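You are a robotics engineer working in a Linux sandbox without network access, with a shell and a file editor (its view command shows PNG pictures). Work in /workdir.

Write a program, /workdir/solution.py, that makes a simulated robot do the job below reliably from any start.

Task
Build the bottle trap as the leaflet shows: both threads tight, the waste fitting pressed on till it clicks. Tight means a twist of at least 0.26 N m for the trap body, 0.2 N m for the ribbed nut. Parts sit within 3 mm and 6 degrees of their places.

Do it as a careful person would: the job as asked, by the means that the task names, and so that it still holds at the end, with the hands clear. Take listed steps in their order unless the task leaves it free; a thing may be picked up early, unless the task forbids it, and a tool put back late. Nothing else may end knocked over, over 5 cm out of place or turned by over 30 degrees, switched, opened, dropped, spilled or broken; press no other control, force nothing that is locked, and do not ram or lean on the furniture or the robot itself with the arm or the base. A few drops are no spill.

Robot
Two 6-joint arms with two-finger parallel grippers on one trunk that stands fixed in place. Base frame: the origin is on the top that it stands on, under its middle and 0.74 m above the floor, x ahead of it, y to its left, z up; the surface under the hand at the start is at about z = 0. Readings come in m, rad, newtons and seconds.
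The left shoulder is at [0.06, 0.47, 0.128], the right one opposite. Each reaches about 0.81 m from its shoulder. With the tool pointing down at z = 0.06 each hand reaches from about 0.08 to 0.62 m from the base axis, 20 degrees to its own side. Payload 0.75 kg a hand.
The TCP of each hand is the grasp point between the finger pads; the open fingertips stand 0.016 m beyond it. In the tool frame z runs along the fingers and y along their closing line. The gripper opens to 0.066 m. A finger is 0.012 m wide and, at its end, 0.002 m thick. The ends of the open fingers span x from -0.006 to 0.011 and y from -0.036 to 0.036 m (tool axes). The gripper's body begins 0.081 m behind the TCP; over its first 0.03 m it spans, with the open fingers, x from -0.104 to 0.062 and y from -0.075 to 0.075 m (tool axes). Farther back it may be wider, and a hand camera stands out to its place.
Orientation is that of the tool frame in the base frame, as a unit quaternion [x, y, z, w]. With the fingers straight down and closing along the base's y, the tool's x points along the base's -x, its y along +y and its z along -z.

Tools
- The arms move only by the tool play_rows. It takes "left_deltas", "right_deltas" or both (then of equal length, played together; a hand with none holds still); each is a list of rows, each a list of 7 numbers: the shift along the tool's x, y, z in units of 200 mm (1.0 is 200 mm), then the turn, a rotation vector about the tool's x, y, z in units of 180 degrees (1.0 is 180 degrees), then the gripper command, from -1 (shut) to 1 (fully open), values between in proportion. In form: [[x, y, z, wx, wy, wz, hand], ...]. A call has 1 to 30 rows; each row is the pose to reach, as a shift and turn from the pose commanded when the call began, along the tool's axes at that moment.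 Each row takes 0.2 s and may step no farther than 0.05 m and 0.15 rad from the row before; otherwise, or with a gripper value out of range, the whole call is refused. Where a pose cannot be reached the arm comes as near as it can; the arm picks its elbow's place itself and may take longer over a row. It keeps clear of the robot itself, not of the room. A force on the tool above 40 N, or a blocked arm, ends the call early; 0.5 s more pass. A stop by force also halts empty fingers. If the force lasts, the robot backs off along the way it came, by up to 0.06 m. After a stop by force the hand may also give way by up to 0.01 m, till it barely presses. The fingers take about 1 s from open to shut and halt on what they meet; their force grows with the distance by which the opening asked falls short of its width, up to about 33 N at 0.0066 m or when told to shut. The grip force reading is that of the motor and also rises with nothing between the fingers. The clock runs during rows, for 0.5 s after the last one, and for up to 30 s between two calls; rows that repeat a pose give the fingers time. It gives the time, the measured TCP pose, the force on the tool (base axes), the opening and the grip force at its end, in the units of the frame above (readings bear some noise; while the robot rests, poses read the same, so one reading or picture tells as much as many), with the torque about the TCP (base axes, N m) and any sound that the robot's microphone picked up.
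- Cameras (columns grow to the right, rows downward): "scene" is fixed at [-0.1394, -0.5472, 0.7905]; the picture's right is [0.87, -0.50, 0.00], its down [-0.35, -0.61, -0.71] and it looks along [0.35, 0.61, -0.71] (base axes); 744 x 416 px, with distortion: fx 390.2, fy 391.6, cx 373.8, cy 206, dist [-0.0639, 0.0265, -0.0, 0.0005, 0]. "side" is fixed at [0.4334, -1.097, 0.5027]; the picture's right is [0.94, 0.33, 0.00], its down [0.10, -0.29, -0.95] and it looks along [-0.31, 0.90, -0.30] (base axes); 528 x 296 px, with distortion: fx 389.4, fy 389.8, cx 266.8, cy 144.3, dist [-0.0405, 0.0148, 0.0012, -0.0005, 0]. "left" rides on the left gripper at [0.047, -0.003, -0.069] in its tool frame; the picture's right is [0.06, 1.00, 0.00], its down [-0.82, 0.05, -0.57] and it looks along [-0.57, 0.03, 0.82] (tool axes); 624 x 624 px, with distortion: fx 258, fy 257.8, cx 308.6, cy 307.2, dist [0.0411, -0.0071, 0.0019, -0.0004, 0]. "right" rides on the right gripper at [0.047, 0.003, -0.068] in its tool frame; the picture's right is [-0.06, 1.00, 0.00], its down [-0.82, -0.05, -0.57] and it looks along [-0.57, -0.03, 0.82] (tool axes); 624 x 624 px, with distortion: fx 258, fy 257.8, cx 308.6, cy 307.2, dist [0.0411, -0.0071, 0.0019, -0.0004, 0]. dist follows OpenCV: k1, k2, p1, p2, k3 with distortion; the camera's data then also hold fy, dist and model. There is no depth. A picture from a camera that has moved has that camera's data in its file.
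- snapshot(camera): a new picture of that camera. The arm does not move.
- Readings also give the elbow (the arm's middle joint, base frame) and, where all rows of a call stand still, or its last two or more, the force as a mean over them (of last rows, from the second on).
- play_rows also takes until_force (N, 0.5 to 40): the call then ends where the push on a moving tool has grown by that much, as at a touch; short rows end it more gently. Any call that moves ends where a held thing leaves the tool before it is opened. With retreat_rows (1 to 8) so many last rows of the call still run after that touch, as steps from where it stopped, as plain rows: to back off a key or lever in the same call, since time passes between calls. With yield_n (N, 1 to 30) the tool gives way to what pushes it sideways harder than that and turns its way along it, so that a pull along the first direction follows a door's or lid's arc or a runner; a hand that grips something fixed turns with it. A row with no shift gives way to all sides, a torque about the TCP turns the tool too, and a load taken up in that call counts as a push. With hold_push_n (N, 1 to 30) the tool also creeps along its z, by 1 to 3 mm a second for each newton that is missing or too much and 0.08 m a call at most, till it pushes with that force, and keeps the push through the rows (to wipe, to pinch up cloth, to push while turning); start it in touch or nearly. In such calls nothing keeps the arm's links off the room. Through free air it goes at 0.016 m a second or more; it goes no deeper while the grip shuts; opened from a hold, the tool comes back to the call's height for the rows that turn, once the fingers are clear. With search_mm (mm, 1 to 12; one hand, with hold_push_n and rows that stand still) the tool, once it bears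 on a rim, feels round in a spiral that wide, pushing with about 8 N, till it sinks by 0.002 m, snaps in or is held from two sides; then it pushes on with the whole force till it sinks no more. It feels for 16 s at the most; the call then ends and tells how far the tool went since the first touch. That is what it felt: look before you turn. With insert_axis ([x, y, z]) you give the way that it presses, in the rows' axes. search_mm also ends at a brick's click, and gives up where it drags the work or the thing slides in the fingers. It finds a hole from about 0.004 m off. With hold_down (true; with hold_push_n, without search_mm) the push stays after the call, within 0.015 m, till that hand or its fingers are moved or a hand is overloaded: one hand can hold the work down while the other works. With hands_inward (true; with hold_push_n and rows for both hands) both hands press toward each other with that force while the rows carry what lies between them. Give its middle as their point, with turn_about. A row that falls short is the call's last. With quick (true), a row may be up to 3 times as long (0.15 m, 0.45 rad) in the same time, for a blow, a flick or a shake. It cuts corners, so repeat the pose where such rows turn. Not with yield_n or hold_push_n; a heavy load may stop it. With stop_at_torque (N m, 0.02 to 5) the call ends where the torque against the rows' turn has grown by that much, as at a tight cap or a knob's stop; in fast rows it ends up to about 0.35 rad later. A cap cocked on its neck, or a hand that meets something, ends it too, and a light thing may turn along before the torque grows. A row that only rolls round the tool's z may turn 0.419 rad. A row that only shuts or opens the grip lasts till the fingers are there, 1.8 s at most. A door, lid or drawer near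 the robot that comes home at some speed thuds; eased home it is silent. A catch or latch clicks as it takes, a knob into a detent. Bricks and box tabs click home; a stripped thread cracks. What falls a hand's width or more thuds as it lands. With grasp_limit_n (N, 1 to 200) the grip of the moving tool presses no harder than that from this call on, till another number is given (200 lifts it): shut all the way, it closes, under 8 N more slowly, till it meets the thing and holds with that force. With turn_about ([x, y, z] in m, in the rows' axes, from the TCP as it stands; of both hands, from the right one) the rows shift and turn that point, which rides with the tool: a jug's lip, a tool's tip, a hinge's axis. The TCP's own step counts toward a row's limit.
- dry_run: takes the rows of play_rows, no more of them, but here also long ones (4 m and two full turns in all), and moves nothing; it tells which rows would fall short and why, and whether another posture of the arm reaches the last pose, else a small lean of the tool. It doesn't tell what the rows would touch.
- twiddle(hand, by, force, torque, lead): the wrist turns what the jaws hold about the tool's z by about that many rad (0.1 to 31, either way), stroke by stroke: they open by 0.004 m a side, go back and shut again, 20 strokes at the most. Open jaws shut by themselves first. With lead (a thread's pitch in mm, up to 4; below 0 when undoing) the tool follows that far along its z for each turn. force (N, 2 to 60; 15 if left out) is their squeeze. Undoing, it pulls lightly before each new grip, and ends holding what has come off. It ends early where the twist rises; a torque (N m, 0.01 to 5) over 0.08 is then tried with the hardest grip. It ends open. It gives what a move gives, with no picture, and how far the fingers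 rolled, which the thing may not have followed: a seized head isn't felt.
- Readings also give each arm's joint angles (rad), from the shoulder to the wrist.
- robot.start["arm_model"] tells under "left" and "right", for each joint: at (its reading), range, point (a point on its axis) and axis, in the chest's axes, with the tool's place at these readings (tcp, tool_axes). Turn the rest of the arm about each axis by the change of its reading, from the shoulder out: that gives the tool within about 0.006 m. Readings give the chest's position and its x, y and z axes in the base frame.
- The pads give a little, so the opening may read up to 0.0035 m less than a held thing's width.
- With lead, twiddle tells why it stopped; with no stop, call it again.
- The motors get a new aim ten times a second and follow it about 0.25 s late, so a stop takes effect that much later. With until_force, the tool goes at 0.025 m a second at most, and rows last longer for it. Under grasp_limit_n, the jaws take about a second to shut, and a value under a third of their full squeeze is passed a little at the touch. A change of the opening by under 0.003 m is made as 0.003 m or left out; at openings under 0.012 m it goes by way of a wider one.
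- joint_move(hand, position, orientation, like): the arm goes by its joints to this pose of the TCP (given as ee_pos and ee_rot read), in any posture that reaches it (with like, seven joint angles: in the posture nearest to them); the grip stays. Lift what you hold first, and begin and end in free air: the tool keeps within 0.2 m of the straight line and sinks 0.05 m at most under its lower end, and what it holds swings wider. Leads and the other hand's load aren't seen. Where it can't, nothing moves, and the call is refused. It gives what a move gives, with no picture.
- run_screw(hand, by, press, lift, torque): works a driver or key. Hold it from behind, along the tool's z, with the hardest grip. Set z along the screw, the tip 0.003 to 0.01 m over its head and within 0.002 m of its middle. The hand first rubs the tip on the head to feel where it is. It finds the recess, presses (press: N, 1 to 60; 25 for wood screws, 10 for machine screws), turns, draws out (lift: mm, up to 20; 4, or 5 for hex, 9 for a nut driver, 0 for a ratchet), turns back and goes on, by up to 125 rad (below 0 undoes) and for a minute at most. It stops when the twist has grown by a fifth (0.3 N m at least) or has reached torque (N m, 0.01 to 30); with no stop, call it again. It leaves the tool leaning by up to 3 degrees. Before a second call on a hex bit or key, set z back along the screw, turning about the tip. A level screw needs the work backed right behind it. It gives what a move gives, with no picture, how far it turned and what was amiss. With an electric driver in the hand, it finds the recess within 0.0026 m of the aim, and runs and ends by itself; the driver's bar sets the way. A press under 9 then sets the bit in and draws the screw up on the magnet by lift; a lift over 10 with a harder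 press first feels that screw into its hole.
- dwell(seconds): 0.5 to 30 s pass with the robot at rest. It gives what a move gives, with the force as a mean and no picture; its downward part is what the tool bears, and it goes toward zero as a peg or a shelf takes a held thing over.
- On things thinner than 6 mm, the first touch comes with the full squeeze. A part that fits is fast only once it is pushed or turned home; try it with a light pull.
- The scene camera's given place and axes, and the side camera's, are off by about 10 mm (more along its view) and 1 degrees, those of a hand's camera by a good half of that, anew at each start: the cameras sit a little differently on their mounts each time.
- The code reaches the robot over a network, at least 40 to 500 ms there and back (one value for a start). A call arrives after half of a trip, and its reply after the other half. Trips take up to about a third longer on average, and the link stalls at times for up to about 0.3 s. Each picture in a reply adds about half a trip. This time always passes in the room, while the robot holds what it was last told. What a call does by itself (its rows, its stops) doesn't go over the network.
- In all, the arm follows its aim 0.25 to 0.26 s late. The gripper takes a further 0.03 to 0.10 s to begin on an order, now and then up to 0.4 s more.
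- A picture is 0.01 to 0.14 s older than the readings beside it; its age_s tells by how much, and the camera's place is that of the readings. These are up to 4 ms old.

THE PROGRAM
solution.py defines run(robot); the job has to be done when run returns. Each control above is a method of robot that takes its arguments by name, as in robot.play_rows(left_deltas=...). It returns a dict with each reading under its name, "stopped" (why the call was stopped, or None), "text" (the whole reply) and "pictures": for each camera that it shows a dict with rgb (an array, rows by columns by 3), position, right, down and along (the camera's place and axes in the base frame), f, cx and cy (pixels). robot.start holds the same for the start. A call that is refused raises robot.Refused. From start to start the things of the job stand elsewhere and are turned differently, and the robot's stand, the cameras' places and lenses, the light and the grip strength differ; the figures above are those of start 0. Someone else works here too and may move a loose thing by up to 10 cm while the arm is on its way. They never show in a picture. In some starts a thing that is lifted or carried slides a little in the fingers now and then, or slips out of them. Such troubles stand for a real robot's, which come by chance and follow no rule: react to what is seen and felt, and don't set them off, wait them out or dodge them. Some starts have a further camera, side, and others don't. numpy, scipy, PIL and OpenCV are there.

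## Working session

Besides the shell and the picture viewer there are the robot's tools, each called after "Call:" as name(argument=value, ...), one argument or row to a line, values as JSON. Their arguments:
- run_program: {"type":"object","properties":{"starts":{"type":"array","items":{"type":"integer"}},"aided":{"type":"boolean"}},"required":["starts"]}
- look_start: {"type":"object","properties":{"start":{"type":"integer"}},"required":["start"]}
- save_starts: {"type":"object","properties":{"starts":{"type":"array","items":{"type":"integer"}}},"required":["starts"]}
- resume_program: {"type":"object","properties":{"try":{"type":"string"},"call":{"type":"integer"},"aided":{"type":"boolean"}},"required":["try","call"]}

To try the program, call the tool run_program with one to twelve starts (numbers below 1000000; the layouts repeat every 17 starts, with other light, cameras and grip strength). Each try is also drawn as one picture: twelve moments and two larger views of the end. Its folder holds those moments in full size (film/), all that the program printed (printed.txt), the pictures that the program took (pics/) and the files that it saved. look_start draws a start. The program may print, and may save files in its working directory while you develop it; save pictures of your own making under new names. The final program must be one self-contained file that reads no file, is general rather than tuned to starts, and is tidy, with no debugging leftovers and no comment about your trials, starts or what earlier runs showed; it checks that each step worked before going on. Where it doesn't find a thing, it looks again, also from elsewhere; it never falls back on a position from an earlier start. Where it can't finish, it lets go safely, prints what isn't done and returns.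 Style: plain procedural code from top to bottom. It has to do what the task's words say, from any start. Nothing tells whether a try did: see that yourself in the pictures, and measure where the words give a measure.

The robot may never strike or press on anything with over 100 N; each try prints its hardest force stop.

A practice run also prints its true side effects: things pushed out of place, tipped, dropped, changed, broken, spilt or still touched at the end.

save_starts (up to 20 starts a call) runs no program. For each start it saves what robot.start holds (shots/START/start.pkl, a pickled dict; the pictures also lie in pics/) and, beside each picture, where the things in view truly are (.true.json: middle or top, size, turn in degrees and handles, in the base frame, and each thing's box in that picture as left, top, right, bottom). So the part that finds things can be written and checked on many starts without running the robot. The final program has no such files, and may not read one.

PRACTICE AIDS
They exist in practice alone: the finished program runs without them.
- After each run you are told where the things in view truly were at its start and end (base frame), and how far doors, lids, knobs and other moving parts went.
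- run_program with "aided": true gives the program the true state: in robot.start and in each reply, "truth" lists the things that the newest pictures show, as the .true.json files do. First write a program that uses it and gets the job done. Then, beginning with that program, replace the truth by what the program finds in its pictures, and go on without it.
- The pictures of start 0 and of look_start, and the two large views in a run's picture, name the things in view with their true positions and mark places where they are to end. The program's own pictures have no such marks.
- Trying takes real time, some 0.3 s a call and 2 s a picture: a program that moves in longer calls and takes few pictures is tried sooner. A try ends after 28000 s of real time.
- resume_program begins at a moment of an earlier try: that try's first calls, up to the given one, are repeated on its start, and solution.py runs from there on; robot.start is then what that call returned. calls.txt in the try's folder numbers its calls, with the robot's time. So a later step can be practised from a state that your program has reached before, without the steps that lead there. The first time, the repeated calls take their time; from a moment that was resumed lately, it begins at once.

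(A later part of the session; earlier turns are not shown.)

```bash
cd /workdir; cat dev/job.py
```

```text
# ---------------------------------------------------------------- taking and carrying

PAD = np.array([0.003, 0.0, 0.008])
GENTLE = 1.5

# How a part is taken along its axis: the TCP's height over its base, and the width that the fingers meet.
GRIPS = {'cup': (0.036, 0.056), 'ring': (0.0165, 0.003), 'body': (0.081, 0.0386), 'tube': (0.095, 0.0322),
         'washer': (0.0165, 0.039), 'nut': (0.026, 0.049), 'fitting': (0.044, 0.056), 'strainer': (0.027, 0.013)}
# The pads' height over its base where it is taken aslant.
WAISTS = {'cup': 0.026, 'body': 0.0745, 'tube': 0.1, 'nut': 0.016, 'fitting': 0.044, 'strainer': 0.024}


def grips(name, slanted):
    """Ways to take a part: the tool's axes, the point of the tool that goes to a station on the part's axis, that station, the width.

    The soft sealing ring is taken by its wall, so that it stays round; a rubber ring that stands on edge, by its faces.
    """
    piece = name if name != 'stack' else 'body' if 'body' in S['stack'] else 'cup'
    axes, level, (height, width) = axes_along(S['things'][name][:3, 2]), S['stack'].get(piece, 0.0), GRIPS[piece]
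    sides, ways = (0.0017 - GIRTH[name], GIRTH[name] - 0.0017) if name == 'ring' else (0.0,), []
    for yaw in np.radians(np.arange(0, 360, 10)):
        ways += [(axes @ down(yaw), np.array([0.0035 * (name in HUE), side, 0]), level + height, width) for side in sides]
        if slanted and name in HUE:
            ways.append((axes @ down(yaw, 0, np.pi / 2), np.array([0.0035, 0, GIRTH[name] + 0.011]), HEIGHT[name] / 2, HEIGHT[name]))
        for pitch in np.radians([*range(-170, -10, 10), *range(20, 180, 10)]) if slanted and piece in WAISTS else []:
            R = axes @ down(yaw, pitch)
            if abs(R[2, 1]) < 0.36:
                ways.append((R, PAD, level + WAISTS[piece], width))
    return [way for way in ways if way[0][2, 2] < -0.62]


def footing(name, T):
    """The frame, in the tool's, by which a part held at T is set down: as upright as the hand allows, or else on its side."""
    if T[2, 2] < -0.97:
        return T
    across, outside, hand = np.cross(T[:3, 2], -UP), carry(T, shell(name)), hand_points(WIDE)
    rights_itself = 0.6 * np.arctan2(2 * GIRTH.get(name, GIRTH['cup']), HEIGHT[name])
    for tilt in [*np.arange(0, rights_itself, 0.05), np.pi / 2]:
        R = turn(tilt * across / np.linalg.norm(across)) @ T[:3, :3]
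        low = (outside @ R[:, 2]).min()
        if R[2, 2] < -0.15 and (hand @ R[:, 2]).min() > low + 0.004:
            break
    middle = carry(T, UP * HEIGHT[name] / 2 * (tilt > 1))
    return frame(middle + R[:, 2] * (low - middle @ R[:, 2]), R)


def gape(name, width):
    return width + 0.013 if name in HUE else WIDE


def approach(name, way, margin=None):
    """Where the TCP takes a part in this way; with a margin, where the fingertips are still that far from the part."""
    T, (R, point, station, _) = S['things'][name], way
    p = carry(T, UP * station) - R @ point
    if margin is None:
        return p
    return p - R[:, 2] * (max(((p - carry(T, shell(name))) @ R[:, 2]).max() + 0.016, 0) + margin)


def best_grip(hand, name, slanted=False, movable=()):
    """The way to take a part that leaves the hand most room, if any is in reach, and what is in the way even so."""
    T, options = S['things'][name], []
    for way in grips(name, slanted):
        R, width = way[0], way[3]
        place, along = frame(approach(name, way), R), R[:, 2] @ T[:3, 2] < -0.99
        points, spread = carry(place, hand_points(gape(name, width))), carry(place, hand_points(WIDE))
        room = gaps(np.vstack([points, spread - 0.03 * R[:, 2], spread - 0.06 * R[:, 2], points + 0.04 * UP]))
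        own, leaflet = room.pop(name), room.pop('leaflet')
        below = min(points[:, 2].min() - ground(T[:3, 3])[2], off_ridges(np.vstack([points, carry(place, hand_points(width))])))
        if below < -0.003 or (own < 0.001 and not along and name not in HUE):
            continue
        held = np.linalg.inv(place) @ T
        cost = sum(min(max(0.02 - gap, 0) + 5 * max(0.004 - gap, 0), 0.02 if part in movable else 1) for part, gap in room.items())
        cost += 0.4 * max(0.02 - leaflet, 0) + 2 * max(0.005 - below, 0) + 10 * max(-below, 0)
        cost += 0.002 * abs(wrap(np.arctan2(-R[1, 0], -R[0, 0]) - bearing(hand, T[:3, 3])))
        cost += (0.012 + 0.02 * abs(R[2, 1])) * (not along) + 0.01 * max(R[2, 2] + 0.92, 0)
        cost += 0.07 * np.arccos(min(footing(name, held)[:3, 2] @ held[:3, 2], 1))
        cost += 0.01 * sum(part == name and np.abs(np.diag(R.T @ tried)).min() > 0.93 for part, tried in S['tried'])
        options.append((cost, place, way, min(room, key=room.get) if min(room.values()) < 0.002 else None))
    options = (option for option in sorted(options, key=lambda option: option[0]) if reachable(hand, option[1][:3, 3], option[2][0]))
    for _, (cost, place, way, blocker) in zip(range(30), options):
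        if route(hand, place[:3, 3], way[0], 0.04) and route(hand, approach(name, way, 0.024), way[0]):
            R = way[0]; print('   grip', hand, name, 'yaw', round(np.degrees(wrap(np.arctan2(-R[1, 0], -R[0, 0]) - bearing(hand, T[:3, 3])))), 'z', R[:, 2], 'pitch', round(np.degrees(np.arccos(min(-R[:, 2] @ T[:3, 2], 1)))), 'cost', mm(cost), blocker)  #D
            return way, blocker
    return None, None


def grasp(hand, name, way):
    """Take a part in this way and lift it."""
    need(way, f'the {hand} hand cannot get at the {name}')
    R, point, station, width = way
    S['tried'].append((name, R))
    fingers(hand, WIDE)
    travel(hand, approach(name, way, 0.024), R)
    view = look(hand)
    sight(name, view)
    need(not missing([view], name), f'something beside the {name} has been moved')
    line(hand, approach(name, way, 0.008), R)
    sight(name, look(hand), 0.003)
    fingers(hand, gape(name, width))
    line(hand, approach(name, way), R, 0.004)
    settle(hand, point, carry(S['things'][name], UP * station))
    T = np.linalg.inv(frame(*pose(hand))) @ S['things'][name]
    centred = carry(T, UP * station) * [1, 0, 1] + point * [0, 1, 0]
    T = frame(centred, turn(T[1, 2] * np.cross([0, 1, 0], T[:3, 2])) @ T[:3, :3]) @ frame(-UP * station)
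    shut(hand, GENTLE if name == 'washer' else 200)
    rep(hand, 'shut')  #D
    need(-0.0075 < opening(hand) - width < 0.004, f'the fingers did not meet the {name}')
    S['held'][hand] = name, T
    del S['things'][name]
    rise(hand, 0.03)
    need(inspect(hand, look(hand)) or opening(hand) > 0.0015, f'the {name} is not in the fingers')
    S['tried'] = []


def tool_for(hand, target, yaw=0.0):
    """The tool's pose that stands the held part on the target."""
    T = footing(*S['held'][hand])
    R = down(bearing(hand, target[:3, 3]) + yaw)
    axis = R @ T[:3, 2]
    R = turn(np.cross(axis, target[:3, 2]) / np.sinc(np.arccos(min(axis @ target[:3, 2], 1)) / np.pi)) @ R
    return target[:3, 3] - R @ T[:3, 3], R


def free_place(hand, wish):
    """A bare spot near the wish, and the hand's yaw, for standing the held part with room all round.

    The spot lies well to the hand's own side if the wish does, and else where both hands reach it.
    The stack's outlet is to point away from the hand that steadies it.
    """
    name, T = S['held'][hand]
    points, spots, options = burden(hand, WIDE), [], []
    for spot in lattice(np.arange(0.065, 0.29, 0.02), np.arange(-0.3, 0.31, 0.02), [0.0]).reshape(-1, 3):
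        spot = ground(spot)
        low, high = clearance(spot[None] + UP * 0.02), clearance(spot[None] + UP * 0.13)
        room = min(low - (0.085 if name == 'tube' else 0.045), high - 0.075, 0.025)
        region = SIDE[hand] * (spot[1] - S['bench'][1]) > 0.08 if SIDE[hand] * wish[1] > 0.05 else abs(spot[1]) < 0.07
        if region and room > -0.03 and off_ridges(spot[None] + UP * 0.005) > 0.038:
            spots.append((room, 0.06 * np.linalg.norm(spot - wish), spot))
    for room, remote, spot in sorted(spots, key=lambda entry: entry[1] - entry[0])[:60]:
        for yaw in np.radians(np.arange(-160, 161, 20)):
            p, R = tool_for(hand, frame(spot), yaw)
            outlet, cost = R @ T[:3, 0], remote + 0.003 * abs(yaw)
            if name == 'stack' and 'body' in S['stack']:
                cost = remote + 0.03 * abs(wrap(np.arctan2(outlet[1], outlet[0]) - bearing(S['holder'], spot)))
            there = carry(frame(p, R), points)
            options.append((cost - min(clearance(there), room) + 3 * max(0.003 - off_ridges(there), 0), spot, yaw))
    options = (option for option in sorted(options, key=lambda option: option[0]) if reachable(hand, *tool_for(hand, frame(option[1]), option[2])))
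    for _, (cost, spot, yaw) in zip(range(40), options):
        if route(hand, *tool_for(hand, frame(spot), yaw), 0.05):
            print('   place', name, mm(spot), round(np.degrees(yaw)), 'cost', mm(cost))  #D
            return spot, yaw
    raise RuntimeError(f'there is no room to set the {name} down')


def let_go(hand):
    """Open the fingers, no wider than the place of the part allows."""
    name, _ = S['held'].pop(hand)
    fingers(hand, opening(hand) + 0.012 if name in ('ring', 'washer', 'strainer') else WIDE)


def set_down(hand, wish):
    """Stand the held part on a free spot near the wish and lift the hand off it."""
    spot, yaw = free_place(hand, wish)
    travel(hand, *tool_for(hand, frame(spot + UP * 0.015), yaw))
    inspect(hand, look(hand))
    name, T = S['held'][hand]
    line(hand, *tool_for(hand, frame(spot + UP * 0.003), yaw), 0.003)
    sink(hand, placed(hand, footing(name, T)[:3, 3])[0][2] - spot[2] + 0.001)
    T = frame(*pose(hand)) @ T
    S['things'][name] = T if T[2, 2] < 0.5 else upright(frame(np.r_[T[:2, 3], spot[2]], T[:3, :3]))
    if name in ('cup', 'stack'):
        S['bench'] = spot
    let_go(hand)
    rise(hand, max(spot[2] + HEIGHT[name] + 0.03 - pose(hand)[0][2], 0.03))


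def shift(name, wish, clearings=2):
    """Take a part however it lies, after moving aside others that are in the way, and stand it near the wish."""
    withdraw()
    first, movable = nearest_hand(S['things'][name][:3, 3] + [0, np.sign(wish[1]) * 0.08, 0]), GRIPS if clearings else ()
    for hand in (first, other(first)):
        park(other(hand))
        way, blocker = best_grip(hand, name, True, movable)
        if blocker in movable:
            shift(blocker, BENCH + [0.1, SIDE[hand] * 0.2, 0], 0)
            return shift(name, wish, clearings - 1)
        if way:
            break
    grasp(hand, name, way)
    set_down(hand, wish)


def make_ready(hand, name):
    """See to it that a part stands where this hand can take it from above, out of the other's way."""
    for _ in range(3):
        if S['steady'] is None:
            park(other(hand))
        way, blocker = best_grip(hand, name)
        aside = SIDE[hand] * (S['things'][name][1, 3] - S['bench'][1]) > 0.07 or 'tube' not in S['stack']
        if way and aside and not blocker:
            return
        shift(name, BENCH + [0.06, SIDE[hand] * (0.2 if 'tube' in S['stack'] else 0.1), 0])


def recover(name):
    """Find what has gone, and bring the stack back where it has been moved or has fallen; if it fell apart, begin anew."""
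    sought = set()
    while set(S['lost']) - sought:
        part = min(set(S['lost']) - sought, key=lambda part: part != 'stack')
        sought.add(part)
        seek(part)
    threaded = S['stack'].get('body', 1) < THREADED
    if S['stack'] and not threaded and ('stack' in S['lost'] or on_stack(0)[2, 2] < 0.9):
        for part in S['stack']:
            lose(part, S['bench'])
        S['things'].pop('stack', None)
        S['lost'].pop('stack', None)
        S.update(stack={}, step=1)
        raise RuntimeError('the stack has fallen apart')
    for part in ('stack', name):
        need(part not in S['lost'], f'the {part} is nowhere to be seen')
    if S['stack'] and not S['steady'] and 'nut' not in S['stack'] and (threaded or 'body' not in S['stack']):
        if on_stack(0)[2, 2] < 0.997 or np.linalg.norm(on_stack(0)[:3, 3] - S['bench']) > 0.03:
            shift('stack', BENCH)


# ---------------------------------------------------------------- holding the stack still

def lookout(hand, p):
    """The pose, drawn in toward the shoulder, from which the hand swings level to face this place."""
    R = down(bearing(hand, p))
    return np.r_[SHOULDER[hand][:2] - 0.15 * R[:2, 0], 0.27], R


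def steady(hand, T, height, tilt):
    """Take the stack, which has the pose T, from the side and this high above its base."""
    def room(R):
        points = carry(frame(carry(T, UP * height), R), hand_points(WIDE))
        return min(clearance(points, 'stack'), clearance(points - 0.06 * R[:, 2], 'stack'), 0.015)

    p = carry(T, UP * height)
    R = max((down(bearing(hand, p) + yaw, np.pi / 2 - tilt) for yaw in (0, 0.15, -0.15, 0.3, -0.3, 0.45, -0.45)), key=room)
    fingers(hand, WIDE)
    travel(hand, *lookout(hand, p))
    S['steady'] = hand
    swing(hand, posture(hand, p - 0.13 * R[:, 2] + UP * 0.05, R))
    line(hand, p - 0.055 * R[:, 2], R, 0.015)
    view = look(hand)
    P, share = locate('stack', [T], view, (0.006, 0.006, 0.003), (0.002, 0.002, 0.002, 0.01, 0.01, 0.1), around('stack', view))
    print('   side', mm(P[:3, 3]), 'moved', mm(P[:3, 3] - T[:3, 3]), 'tilt', np.degrees(P[:2, 2]).round(1), round(share, 2), 'room', mm(room(R)))  #D
    if share < SEEN and 'stack' in S['things']:
        lose('stack', T[:3, 3])
    need(share >= SEEN, 'the stack is not where it was')
    p = carry(P, UP * height)
    line(hand, p, R, 0.008)
    for _ in range(5):
        at, J = placed(hand)
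        miss = (p - at) @ R[:, 1]
        if abs(miss) < 0.0006:
            break
        nudge(hand, np.eye(6)[3] * miss / (J[:, 3] @ R[:, 1]))
    press(hand, 0)
    print('   side miss', mm((p - placed(hand)[0]) @ R))  #D
    shut(hand)
    rep(hand, 'steady')  #D
    need(0.048 < opening(hand) < 0.06, 'the fingers did not meet the stack')


def withdraw():
    """Take the steadying hand off the stack."""
    hand = S['steady']
    if hand:
        fingers(hand, WIDE)
        p, R = pose(hand)
        spare = np.linalg.norm((p - SHOULDER[hand])[:2]) - 0.35
        if spare > 0.08:
            line(hand, p - 0.05 * R[:, 2], R, 0.01)
        if spare > 0.02:
            line(hand, p - spare * R[:, 2] + UP * 0.05, R)
        swing(hand, posture(hand, *lookout(hand, p)))
        S['steady'] = None
        if 'stack' in S['things']:
            S['things']['stack'] = upright(S['things']['stack'])
        park(hand)


# ---------------------------------------------------------------- putting parts on

STROKE = 2.85
LEAD = 0.003 / (2 * np.pi)
THREADED = 0.0435
TIGHT = 0.58


def offer(hand, level, yaw):
    """Look at the held part and at the stack together, and line the part up just above this level."""
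    above = HEIGHT['stack'] + 0.014
    p, R = tool_for(hand, on_stack(above), yaw)
    travel(hand, p - R[:, 0] * 0.045, R)
    view = look(hand)
    need(inspect(hand, view), f'the {S["held"][hand][0]} is not in the fingers')
    sight('stack', view)
    line(hand, *tool_for(hand, on_stack(above - 0.002), yaw))
    line(hand, *tool_for(hand, on_stack(level + 0.004), yaw), 0.004)
    settle(hand, S['held'][hand][1][:3, 3], on_stack(level)[:3, 3], 0.003, 0.0004)


def insert(hand):
    """Lower the held part onto the stack until it rests there."""
    name = S['held'][hand][0]
    entry, rest, _ = LEVELS[name]
    yaw = SIDE[hand] * np.pi / 2 * ('body' in S['stack'])

    def over(level):
        return placed(hand, S['held'][hand][1][:3, 3])[0][2] - on_stack(level)[2, 3]

    for _ in range(3):
        offer(hand, entry, yaw)
        tell(name, 'cup', 'tube')  #D
        short = sink(hand, over(max(rest, entry - 0.008)))
        print('   entered', mm(short), mm(over(rest)))  #D
        if short < 0.003 and over(rest) > 0.002:
            line(hand, *tool_for(hand, on_stack(rest), yaw), 0.004)
            sink(hand, over(rest))
        print('   rests', mm(over(rest))); rep(hand)  #D
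        if over(rest) < 0.003:
            return
        line(hand, *tool_for(hand, on_stack(HEIGHT['stack'] + 0.012), yaw), 0.004)
    raise RuntimeError(f'the {name} does not go on')


def bring(name):
    """Put a part on the stack, unless it is there already, and keep hold of it; gives the hand.

    The hand beside the trap's tray does the first parts, and then steadies the stack for the other.
    """
    early = name in ('ring', 'body', 'tube')
    hand = S['holder'] if early else other(S['holder'])
    recover(name)
    if name not in S['stack']:
        make_ready(hand, name)
    if not S['steady']:
        park(other(hand))
        if not early:
            park(hand)
            steady(S['holder'], on_stack(0), 0.085, 0.0)
            press(S['holder'], 3)
    if name not in S['stack']:
        grasp(hand, name, best_grip(hand, name)[0])
        insert(hand)
        seated(name, frame(*pose(hand)) @ S['held'][hand][1], LEVELS[name][1])
    return hand


def hover(hand, yaw=0.0):
    """Lift the hand off the stack and look down on it."""
    if hand in S['held']:
        let_go(hand)
    p = on_stack(HEIGHT['stack'] + 0.03)[:3, 3]
    if np.linalg.norm((p - pose(hand)[0])[:2]) < 0.04 and p[2] > pose(hand)[0][2] + 0.003:
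        rise(hand, p[2] - pose(hand)[0][2])
    fingers(hand, WIDE)
    travel(hand, p, down(bearing(hand, p) + yaw))
    view = look(hand)
    sight('stack', view)
    return view


def confirm(hand, name, tolerance=0.0025):
    """Check by sight, from several sides if need be, that a part is home; one that isn't on the stack is lost.

    A rubber ring may stop short, since the next part drives it home.
    """
    entry, _, home = LEVELS[name]
    seen, (low, high) = False, (home - 0.007, entry - 0.003) if name in HUE else (home - tolerance, home + tolerance)
    for yaw in (0.0, 1.2, -1.2):
        P, share = gauge(name, hover(hand, yaw), 0.008)
        tell(name, 'cup')  #D
        seen |= share > SEEN
        if share > SEEN and low < P[2, 3] - on_stack(0)[2, 3] < high:
            return join(name, home)
    if name in HUE or not seen:
        join(name, None)
        lose(name, on_stack(0)[:3, 3])
    raise RuntimeError(f'the {name} is not home')


def regrip(hand, name):
    """Take the load off a part on the stack, let go, roll back, and take it again on its axis."""
    if S['held'].pop(hand, None) is None and S['grip'][hand] > -1:
        hover(hand)
        line(hand, on_stack(S['stack'][name] + GRIPS[name][0])[:3, 3], pose(hand)[1], 0.005)
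    press(hand, 0)
    ease(hand)
    fingers(hand, WIDE)
    roll(hand, -STROKE - joints(hand)[5])
    P, share = gauge(name, look(hand), 0.003, 0.008 if name == 'body' else 0.004)
    need(share > SEEN, f'the {name} is not on its thread')
    if name == 'body':
        S['things']['stack'][:2, 3] = P[:2, 3]
    seated(name, P, min(P[2, 3] - on_stack(0)[2, 3], LEVELS[name][1]))
    settle(hand, np.zeros(3), np.r_[P[:2, 3], on_stack(S['stack'][name] + GRIPS[name][0])[2, 3]])
    shut(hand)
    need(-0.006 < opening(hand) - GRIPS[name][1] < 0.004, f'the fingers did not meet the {name}')


def tighten(hand, name, new_stroke):
    """Turn the part in the fingers, in small steps near its seat, until the twist has risen to TIGHT or the fingers slip."""
    free, firm = (S['stack'][name] - LEVELS[name][2] - 0.001) / LEAD, 0.0
    while free > -15:
        if joints(hand)[5] > STROKE - 0.05:
            new_stroke()
        step = min(max(free, 0.1), 1.0, STROKE - joints(hand)[5]) if twist(hand) < 0.2 else 0.04
        roll(hand, step)
        free -= step
        firm = firm + step if twist(hand) > 0.36 else 0.0
        print(f'{free:.2f}:{twist(hand):.2f}', end=' ')  #D
        if twist(hand) > TIGHT or firm > 0.35:
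            print()  #D
            join(name, LEVELS[name][2])
            return press(hand, 0)
    raise RuntimeError(f'the {name} does not come tight')


# ---------------------------------------------------------------- the leaflet's steps

def place_cup():
    recover('cup')
    for _ in range(3):
        T = S['things']['cup']
        if T[2, 2] > 0.997 and (np.abs(T[:3, 3] - S['bench']) < [0.018, 0.03, 0.003]).all() and off_ridges(T[None, :3, 3]) > 0.035:
            S['things']['stack'] = S['things'].pop('cup')
            S['bench'] = T[:3, 3].copy()
            return join('cup', 0.0)
        shift('cup', BENCH)
    raise RuntimeError('the cup does not stand between the hands')


def drop_in(name):
    recover(name)
    if name not in HUE or name not in S['stack']:
        confirm(bring(name), name)


def screw_on_body():
    """Run the body down against the table's grip on the cup, then lift both and tighten with the other hand on the cup."""
    hand = bring('body')
    if S['held'].pop(hand, None) is None:
        regrip(hand, 'body')
    for _ in range(5):
        if S['stack']['body'] > THREADED:
            press(hand, 17)
            angle = STROKE - joints(hand)[5]
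            roll(hand, angle)
            rep(hand, 'rolled'); tell('body', 'cup')  #D
            S['things']['stack'][:3, :3] = turn(-UP * angle) @ S['things']['stack'][:3, :3]
            regrip(hand, 'body')
    need(S['stack']['body'] < THREADED, 'the body does not take the thread')
    S['held'][hand] = 'stack', np.linalg.inv(frame(*pose(hand))) @ S['things'].pop('stack')
    rise(hand, 0.07)
    press(hand, 0)
    steady(other(hand), frame(*pose(hand)) @ S['held'][hand][1], 0.017, 0.1)

    def new_stroke():
        fingers(other(hand), WIDE)
        roll(hand, -STROKE - joints(hand)[5])
        shut(other(hand))

    tighten(hand, 'body', new_stroke)
    tell('body', 'cup')  #D
    withdraw()
    outlet = S['held'][hand][1][:2, 0]
    S['held'][hand] = 'stack', frame(UP * (LEVELS['body'][2] + GRIPS['body'][0]), down(np.arctan2(outlet[1], outlet[0]) + np.pi))
    need(inspect(hand, look(hand)), 'the stack is not in the fingers')
    set_down(hand, BENCH)
    confirm(hand, 'body', 0.002)


def screw_on_nut():
    hand = bring('nut')

    def new_stroke():
        regrip(hand, 'nut')
        press(hand, 4)

    new_stroke()
    tighten(hand, 'nut', new_stroke)
    fingers(hand, WIDE)
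    confirm(hand, 'nut', 0.002)


def press_on_fitting():
    """Push on the fitting's flange with both fingertips until it clicks."""
    hand = bring('fitting')
    P, share = gauge('fitting', hover(hand), 0.004, 0.002)
    if share < SEEN:
        return confirm(hand, 'fitting')
    tips, flange, R = np.array([0.004, 0.0, 0.016]), carry(P, UP * (HEIGHT['fitting'] - 0.001)), pose(hand)[1]
    fingers(hand, 0.047)
    line(hand, flange + UP * 0.005 - R @ tips, R, 0.004)
    settle(hand, tips, flange, 0.004)
    sink(hand, 0.004)
    for force in range(5, 41, 4):
        if not S['snapped']:
            press(hand, force)
            rep(hand, f'push {force}')  #D
    press(hand, 0)
    need(S['snapped'], 'the fitting does not click')
    confirm(hand, 'fitting')


def stand_back():
    """Take the steadying hand away, see that the trap stands as it should, and clear the other hand too."""
    withdraw()
    recover('stack')
    confirm(other(S['holder']), 'strainer')
    back_off()


def back_off():
    """Bring both hands, empty, to their parking places, setting down what they carry."""
    if any(name == 'stack' for name, _ in S['held'].values()):
        withdraw()
    for hand in sorted(set(HANDS) - {S['steady']}, key=lambda hand: abs(pose(hand)[0][1])):
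        name = S['held'].get(hand, [None])[0]
        if name in S['stack']:
            let_go(hand)
        elif not name and S['grip'][hand] == -1:
            fingers(hand, WIDE if opening(hand) > 0.005 else 0.014)
        near = 'stack' in S['things'] and np.linalg.norm(pose(hand)[0][:2] - S['things']['stack'][:2, 3]) < 0.06
        lift = (HEIGHT['stack'] + 0.012 if near else 0.04) - carry(frame(*pose(hand)), burden(hand, WIDE))[:, 2].min()
        if lift > 0:
            rise(hand, lift)
        p, R = pose(hand)
        if gaps(carry(frame(p, R), burden(hand, WIDE)))['mast'] < 0:
            line(hand, p + 0.04 * np.r_[p[:2], 0] / np.linalg.norm(p[:2]), R)
        if hand in S['held']:
            if opening(hand) > 0.0015 or inspect(hand, look(hand)):
                set_down(hand, BENCH + [0.04, SIDE[hand] * 0.2, 0] if name != 'stack' else BENCH)
            else:
                lose(S['held'].pop(hand)[0], pose(hand)[0])
        fingers(hand, WIDE)
        park(hand)
    withdraw()


def wake(robot):
    S.update(robot=robot, now=robot.start, aim={}, adrift=set(HANDS), grip=dict.fromkeys(HANDS, 1.0), snapped=False, seeks=0, step=0,
             cal={hand: np.zeros(15) for hand in HANDS}, things={}, lost={}, held={}, stack={}, steady=None, tried=[], bench=BENCH)
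    learn_mounts(robot.start)


STEPS = [('finding the parts', survey), ('the cup', place_cup), ('the sealing ring', lambda: drop_in('ring')),
         ('the trap body', screw_on_body), ('the dip tube', lambda: drop_in('tube')), ('the washer', lambda: drop_in('washer')),
         ('the ribbed nut', screw_on_nut), ('the waste fitting', press_on_fitting), ('the strainer', lambda: drop_in('strainer')),
         ('the last check', stand_back)]


def attempt(action):
    """Do something; tells whether it went well."""
    try:
        action()
    except (RuntimeError, ValueError, LookupError, S['robot'].Refused) as trouble:
        print('Trouble:', trouble)
        TROUBLE(trouble)  #D
        return False
    return True


def run(robot):
    wake(robot)
    troubles = 0
    while S['step'] < len(STEPS):
        if attempt(STEPS[S['step']][1]):
            S['step'] += 1
            checkpoint(str(S['step'] - 1))  #D
            continue
        troubles += 1
        if not any(attempt(back_off) for _ in range(3)) or troubles > PATIENCE:
            print('Not done:', ', '.join(words for words, _ in STEPS[S['step']:]))
            return
    print('The bottle trap is built.')
```

```bash
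cd /workdir; cat dev/arm.py; cat dev/dbg.py
```

```text
import cv2
import numpy as np
from scipy.ndimage import uniform_filter
from scipy.spatial import cKDTree
from scipy.spatial.transform import Rotation

HANDS = ('left', 'right')
UP = np.array([0.0, 0.0, 1.0])

# ---------------------------------------------------------------- the arms

SHOULDER = {'left': np.array([0.06, 0.47, 0.128]), 'right': np.array([0.06, -0.47, 0.128])}
AXES = np.array([[0, 0, 1], [0, 1, 0], [0, 1, 0], [0, 0, 1], [0, 1, 0], [0, 0, 1.0]])
LINKS = np.array([[0, 0, 0], [0.05955, 0, 0.3], [0, 0, 0.3], [0, 0, 0], [0, 0, 0], [0, 0, 0.1998]])
SIGNS = {'left': np.array([-1, 1, 1, -1, 1, -1]), 'right': np.ones(6)}
LIMITS = np.array([[-3.0, -1.78, 0.42, -3.0, -1.8, -3.0], [3.0, 1.2, 3.05, 3.0, 2.17, 3.0]])
STIFFNESS = 300.0

S = {}


def need(condition, complaint):
    if not condition:
        raise RuntimeError(complaint)


def turn(vector):
    return cv2.Rodrigues(np.asarray(vector, float))[0]


def turn_of(matrix):
    return Rotation.from_matrix(matrix).as_rotvec()


def other(hand):
    return HANDS[hand == 'left']


def chain(hand, q):
    """Place, axes and Jacobian of the tool at these joint angles."""
    p, R, points, axes = SHOULDER[hand], np.eye(3), [], []
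    for axis, link, angle in zip(AXES, LINKS, q):
        points.append(p)
        axes.append(R @ axis)
        R = R @ turn(axis * angle)
        p = p + R @ link
    axes = np.array(axes)
    return p, R, np.vstack([np.cross(axes, p - np.array(points)).T, axes.T])


def truly(hand, q):
    """The same for joint readings, put right by the calibration."""
    p, R, J = chain(hand, q + S['cal'][hand][:6])
    return p + S['cal'][hand][12:], R, J


def solve(hand, p, R, q):
    """Joint readings, near q, at which the tool truly has this pose."""
    for _ in range(60):
        c, Rc, J = truly(hand, q)
        miss = np.r_[p - c, turn_of(R @ Rc.T)]
        if np.abs(miss).max() < 1e-6:
            break
        step = np.linalg.solve(J.T @ J + 1e-6 * np.eye(6), J.T @ miss)
        q = q + step / max(1, np.abs(step).max() / 0.3)
    return q


def joints(hand):
    """The joint readings, refined by the more finely read tool pose."""
    now = S['now']
    q = np.array(now[hand + '_joint angles'])[[0, 1, 3, 4, 5, 6]] * SIGNS[hand]
    p, R, J = chain(hand, q)
    miss = np.r_[now[hand + '_ee_pos'] - p, turn_of(Rotation.from_quat(now[hand + '_ee_rot']).as_matrix() @ R.T)]
    weight = np.repeat([1e4, 1e3], 3)
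    rows = np.vstack([J * weight[:, None], 2e3 * np.eye(6)])
    return q + np.linalg.lstsq(rows, np.r_[miss * weight, np.zeros(6)], rcond=None)[0]


def pose(hand):
    return truly(hand, joints(hand))[:2]


def bearing(hand, p):
    return np.arctan2(p[1] - SHOULDER[hand][1], p[0] - SHOULDER[hand][0])


def down(yaw, pitch=0.0, lean=0.0):
    """Fingers down, the camera looking toward yaw; pitch swings the fingers that way, lean to its left."""
    return turn([0, 0, yaw]) @ turn([lean, 0, 0]) @ turn([0, -pitch, 0]) @ np.diag([-1.0, 1.0, -1.0])


def wrap(angle, period=2 * np.pi):
    return (angle + period / 2) % period - period / 2


def posture(hand, p, R):
    """Joint readings for a pose, with the elbow up and the forearm unrolled."""
    wrist = p - LINKS[5, 2] * R[:, 2]
    toward = bearing(hand, wrist)
    out, high = np.linalg.norm((wrist - SHOULDER[hand])[:2]), wrist[2] - SHOULDER[hand][2]
    bend, crank = 2 * np.arccos(min(np.hypot(out, high) / 0.606, 0.999)), np.arctan2(LINKS[1, 0], LINKS[1, 2])
    rise = np.arctan2(out, high) - bend / 2
    pitch = np.pi - np.arctan2(R[:2, 2] @ [np.cos(toward), np.sin(toward)], -R[2, 2])
    roll = wrap(toward + np.pi / 2 - np.arctan2(R[1, 1], R[0, 1]))
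    return solve(hand, p, R, np.array([toward, rise - crank, bend + crank, 0.0, pitch - rise - bend, roll]))


def call(name, **arguments):
    reply = getattr(S['robot'], name)(**arguments)
    if 'left_ee_pos' in reply:
        S['now'] = reply
    return reply


def slack(q):
    """By how much each joint trails its aim: the sag under its load, and the play that friction leaves."""
    elbow = 0.05955 * np.cos(q[1]) + 0.3 * np.sin(q[1])
    load = 7.4 * elbow + 11.3 * (elbow + 0.3 * np.sin(q[1] + q[2])) + 0.7 * np.sin(q[1] + q[2] + q[4])
    return 1e-3 * np.array([0, -3.3 - 3.1 * load, -6.5, 0, 0, 0]), 1e-3 * np.array([2.7, 7 + 2 * abs(load), 7.8, 2.6, 3.5, 3.5])


def rows_for(hand, aims):
    p0, R0, _ = chain(hand, S['aim'][hand])
    poses = [chain(hand, aim) for aim in aims]
    return {hand + '_deltas': [[*(R0.T @ (p - p0) / 0.2), *(turn_of(R0.T @ R) / np.pi), S['grip'][hand]] for p, R, _ in poses]}


def play(hand, aims, **options):
    reply = call('play_rows', **rows_for(hand, aims), **options)
    S['aim'][hand] = aims[-1]
    S['snapped'] |= 'snap' in reply['text'] or 'click' in reply['text']
    if reply['stopped'] or 'out of reach' in reply['text']:
        S['adrift'] = set(HANDS)
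        if 'left the tool' in reply['text'] and hand in S['held']:
            S['lost'][S['held'].pop(hand)[0]] = pose(hand)[0]
        raise RuntimeError(f'the {hand} arm was stopped: {reply["stopped"] or "out of reach"}')


def sync(hand):
    """Where the commanded pose isn't known, make it so by commanding the one that the arm has."""
    if hand in S['adrift']:
        S['adrift'].remove(hand)
        q = joints(hand)
        S['aim'][hand] = q + slack(q)[0]
        p, R, _ = chain(hand, S['aim'][hand])
        try:
            call('joint_move', hand=hand, position=list(p), orientation=list(Rotation.from_matrix(R).as_quat()),
                 like=list(S['now'][hand + '_joint angles']))
        except S['robot'].Refused:
            S['adrift'].add(hand)


def follow(hand, path):
    """Play a path of joint angles, each aim set ahead by the joint's sag and friction."""
    sync(hand)
    for first in range(0, len(path), 28):
        part = path[first:first + 28]
        q = joints(hand)
        sag, band = slack(q)
        lead = np.clip((S['aim'][hand] - q - sag) / band, -2.0, 2.0)
        way = np.abs(part[-1] - q)
        edge = np.clip(0.75 + way / 0.04, 0, 1)
        aims = []
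        for goal in part:
            sense = np.sign(goal - q)
            moving = (np.abs(goal - q) > 0.3e-3) & (way > 0.8e-3)
            lead = np.where(moving & (lead * sense < edge), sense * edge, lead)
            lead = np.where(way > 0.02, np.clip(lead, -1, 1), lead)
            sag, band = slack(goal)
            aims.append(goal + sag + lead * band)
            q = goal
        play(hand, aims + aims[-1:] * 2)


def line(hand, p, R, step=0.025):
    """Move the tool along a straight line."""
    p0, R0 = pose(hand)
    spin = turn_of(R0.T @ R)
    count = int(max(np.linalg.norm(p - p0) / step, np.linalg.norm(spin) / 0.11)) + 1
    path = [joints(hand)]
    for share in np.arange(1, count + 1) / count:
        path.append(solve(hand, p0 + (p - p0) * share, R0 @ turn(spin * share), path[-1]))
    follow(hand, path[1:])


def rise(hand, height):
    p, R = pose(hand)
    line(hand, p + UP * height, R, 0.01)


def swing(hand, goal):
    """Move by the joints to these joint readings."""
    q = joints(hand)
    poses = [chain(hand, q + (goal - q) * share) for share in np.linspace(0, 1, 21)]
    pace = max(max(np.linalg.norm(b[0] - a[0]) / 0.03, np.linalg.norm(turn_of(a[1].T @ b[1])) / 0.115)
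               for a, b in zip(poses, poses[1:]))
    count = int(20 * pace) + 1
    follow(hand, [q + (goal - q) * k / count for k in range(1, count + 1)])


def nudge(hand, step):
    """Move only the joints that step names, and leave all of them at ease."""
    sync(hand)
    q = joints(hand)
    sag, band = slack(q)
    rows = int(abs(step[1]) / 0.006) + 1
    push = [q + step * k / rows + sag + np.sign(step) * band for k in range(1, rows + 1)]
    play(hand, push + push[-1:] * 2 + [q + step + sag] * 2)


def placed(hand, point=np.zeros(3)):
    """Where a point of the tool's frame is, and how it moves with each joint."""
    p, R, J = truly(hand, joints(hand))
    return p + R @ point, J[:3] + np.cross(J[3:].T, R @ point).T


def settle(hand, point, goal, gap=0.0, within=0.0006):
    """Work a point of the tool's frame to where the shoulder alone would lower it by gap onto the goal.

    The wrist does the fine work, since the other joints stick.
    """
    R = pose(hand)[1]
    for count in range(14):
        p, J = placed(hand, point)
        drop, *wrist = np.linalg.solve(J[:, [1, 3, 4]], goal - p)
        aside, high = np.linalg.norm(J[:2, 3:5] @ wrist), -J[2, 1] * drop - gap
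        slow = 1 + max(count - 6, 0) / 2.5
        if aside < within * slow and abs(high) < max(0.0008, gap / 3) * slow:
            return
        if aside > 0.004:
            line(hand, goal + J[:, 1] * gap / J[2, 1] - R @ point, R, 0.004)
        else:
            step = np.array([0, -high / J[2, 1] * (abs(high) >= max(0.0008, gap / 3)), 0, *wrist, 0])
            step[3:5] *= np.abs(step[3:5]) * 0.2 > within / 2
            nudge(hand, step)
    raise RuntimeError(f'the {hand} hand does not get to its place')


def sink(hand, depth):
    """Lower the tool by the shoulder alone, which keeps its line best; gives what it fell short by."""
    goal = pose(hand)[0][2] - depth
    for extra in (0, 0.001, 0.002, 0.004):
        p, J = placed(hand)
        if p[2] - goal < 0.001:
            break
        nudge(hand, np.eye(6)[1] * (goal - extra - p[2]) / J[2, 1])
    return pose(hand)[0][2] - goal


def ease(hand, height=0.002):
    """Lift the tool a little by the shoulder alone."""
    nudge(hand, np.eye(6)[1] * height / placed(hand)[1][2, 1])


def press(hand, force):
    """Aim so far beyond where the tool is that it pushes down with about this force; 0 sets the arm at ease."""
    sync(hand)
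    q = joints(hand)
    sag, band = slack(q)
    aim = q + sag + np.eye(6)[1] * band[1] * (force > 0)
    aim[1:3] -= force * placed(hand)[1][2, 1:3] / STIFFNESS
    play(hand, [S['aim'][hand] + (aim - S['aim'][hand]) * min(k / 3, 1) for k in range(1, 6)])


def roll(hand, angle):
    count = int(abs(angle) / 0.3) + 1
    play(hand, [S['aim'][hand] + np.eye(6)[5] * angle * min(k / count, 1) for k in range(1, count + 3)])


def twist(hand):
    """The torque with which the hand turns the work about the tool's z."""
    return -float(np.dot(S['now'][hand + '_wrist_torque'], pose(hand)[1][:, 2]))


def fingers(hand, width):
    grip = float(np.clip(width / 0.033 - 1, -1, 1))
    if grip != S['grip'][hand]:
        S['grip'][hand] = grip
        play(hand, [S['aim'][hand]] * 6)


def shut(hand, force=200):
    S['grip'][hand] = -1.0
    play(hand, [S['aim'][hand]] * (6 if force > 8 else 14), grasp_limit_n=force)


def opening(hand):
    return S['now'][hand + '_grip_width']


import pickle,os,glob
np.set_printoptions(precision=3,suppress=True,linewidth=200)
LOG=[]; TRUTH={}; N=[0]
import builtins
_log=open('log.txt','w')
def print(*a,**k):
    builtins.print(*a,**k,file=_log,flush=True)
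    if a and str(a[0]).startswith(('Trouble','Not done','The bottle','cpu','>>')): builtins.print(' '.join(map(str,a))[:100],flush=True)
_call=call; _look=look
def call(name,**kw):
    r=_call(name,**kw); N[0]+=1
    TRUTH.update({t['name']:t for t in r.get('truth',[])})
    if 'left_ee_pos' in r and (r['stopped'] or extras(r)): print('   !',N[0],name,*(extras(r) or [r['stopped']]))
    return r
def extras(r): return [l for l in r['text'].split('\n') if l.strip() and not l.startswith(('left_','right_','chest','clock','left joints','right joints','stops so far'))]
def look(h):
    v=_look(h); LOG.append(dict(v,n=N[0],truth=dict(TRUTH),cal={k:c.copy() for k,c in S['cal'].items()})); return v
def rep(h,tag=''):
    r=S['now']; p,R=pose(h)
    print(f"#{N[0]} {r['clock']:.0f}s {tag} {h} p",np.round(p*1000,1),'z',np.round(np.degrees(R[:2,2]),1),'q5',round(joints(h)[5],2),'F',r[h+'_force'],'T',r[h+'_wrist_torque'],'w',r[h+'_grip_width'],'g',r[h+'_gripper_force'])
def TT(n): return ([v for k,v in TRUTH.items() if k.endswith(n)]+[dict(centre=[0,0,0],yaw=0,tilt=0,foot_top_z=0)])[0]
def tell(*names):
    if not TRUTH: return
    call('snapshot',camera='scene')
    for n in dict.fromkeys(names):
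        t=TT('cup' if n=='stack' else n); print('   TRUTH',n,t['centre'],'yaw',t['yaw'],'tilt',t['tilt'],t['foot_top_z'],{k:v for k,v in t.items() if k not in('name','centre','yaw','tilt','foot_top_z','size','box')} or '')
def slim(o):
    if isinstance(o,dict): return {k:slim(v) for k,v in o.items() if k not in ('watch','robot','smooth','free','solid','pictures','now')}
    if isinstance(o,(list,tuple)): return type(o)(slim(v) for v in o)
    return o
def checkpoint(tag):
    call('dwell',seconds=0.5)
    pickle.dump((slim({k:v for k,v in S.items() if k!='survey' or tag=='0'}),N[0],TRUTH),open(f'state_{tag}.pkl','wb')); print('CHECKPOINT',tag,'call',N[0],'sim',round(S['now']['clock']),time.strftime('%H:%M:%S'))
def restore(robot,run,tag):
    s,N[0],t=pickle.load(open(glob.glob(f'/workdir/runs/{run}/state_{tag}.pkl')[0],'rb')); S.update(s); TRUTH.update(t)
    S['robot'],S['now']=robot,robot.start
    for n,l in list(S['stack'].items()): join(n,l)
def end(): pickle.dump((slim(LOG),slim({k:v for k,v in S.items() if k!='survey'})),open('log.pkl','wb'))
D=np.radians
def mm(v): return np.round(np.array(v)*1000,1)
def lag(h):
    q=joints(h); sag,band=slack(q); print('      q',q,'aim-q-sag',mm(S['aim'][h]-q-sag),'band',mm(band))

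PATIENCE=5
import traceback,time
def TROUBLE(t): print('      at',' > '.join(f.name for f in traceback.extract_tb(t.__traceback__)[1:]),'call',N[0])
def neighbours(name,view):
    out=[]
    for part,T in S['things'].items():
        if part==name: continue
        eye=np.linalg.inv(camera(view)); oth=around(part,view)
        n=len(part_outline(view,part,eye@T,[(a,eye@b) for a,b in oth])[1])
        if n>20: out.append((part,n,round(refine(part,T,[view],[0.002,0.002,0.001,0,0,0],(4,2),oth)[1],2)))
    print('   near',out)
_run=run
def run(robot):
    try: _run(robot)
    finally: end(); print('cpu',round(time.process_time()))
def resume(run_,tag,first):
    global wake
    RUN[0]=run_
    def wake(robot): S.update(tried=[],bench=BENCH); restore(robot,run_,tag); S['step']=first; old_state()
def old_state():
    if 'ridges' not in S:
        now=S['things']; S['things']=pickle.load(open(glob.glob(f'/workdir/runs/{RUN[0]}/state_0.pkl')[0],'rb'))[0]['things']; note_ridges(); S['things']=now
        if 'stack' in now: S['bench']=now['stack'][:3,3].copy()
RUN=[None]
```

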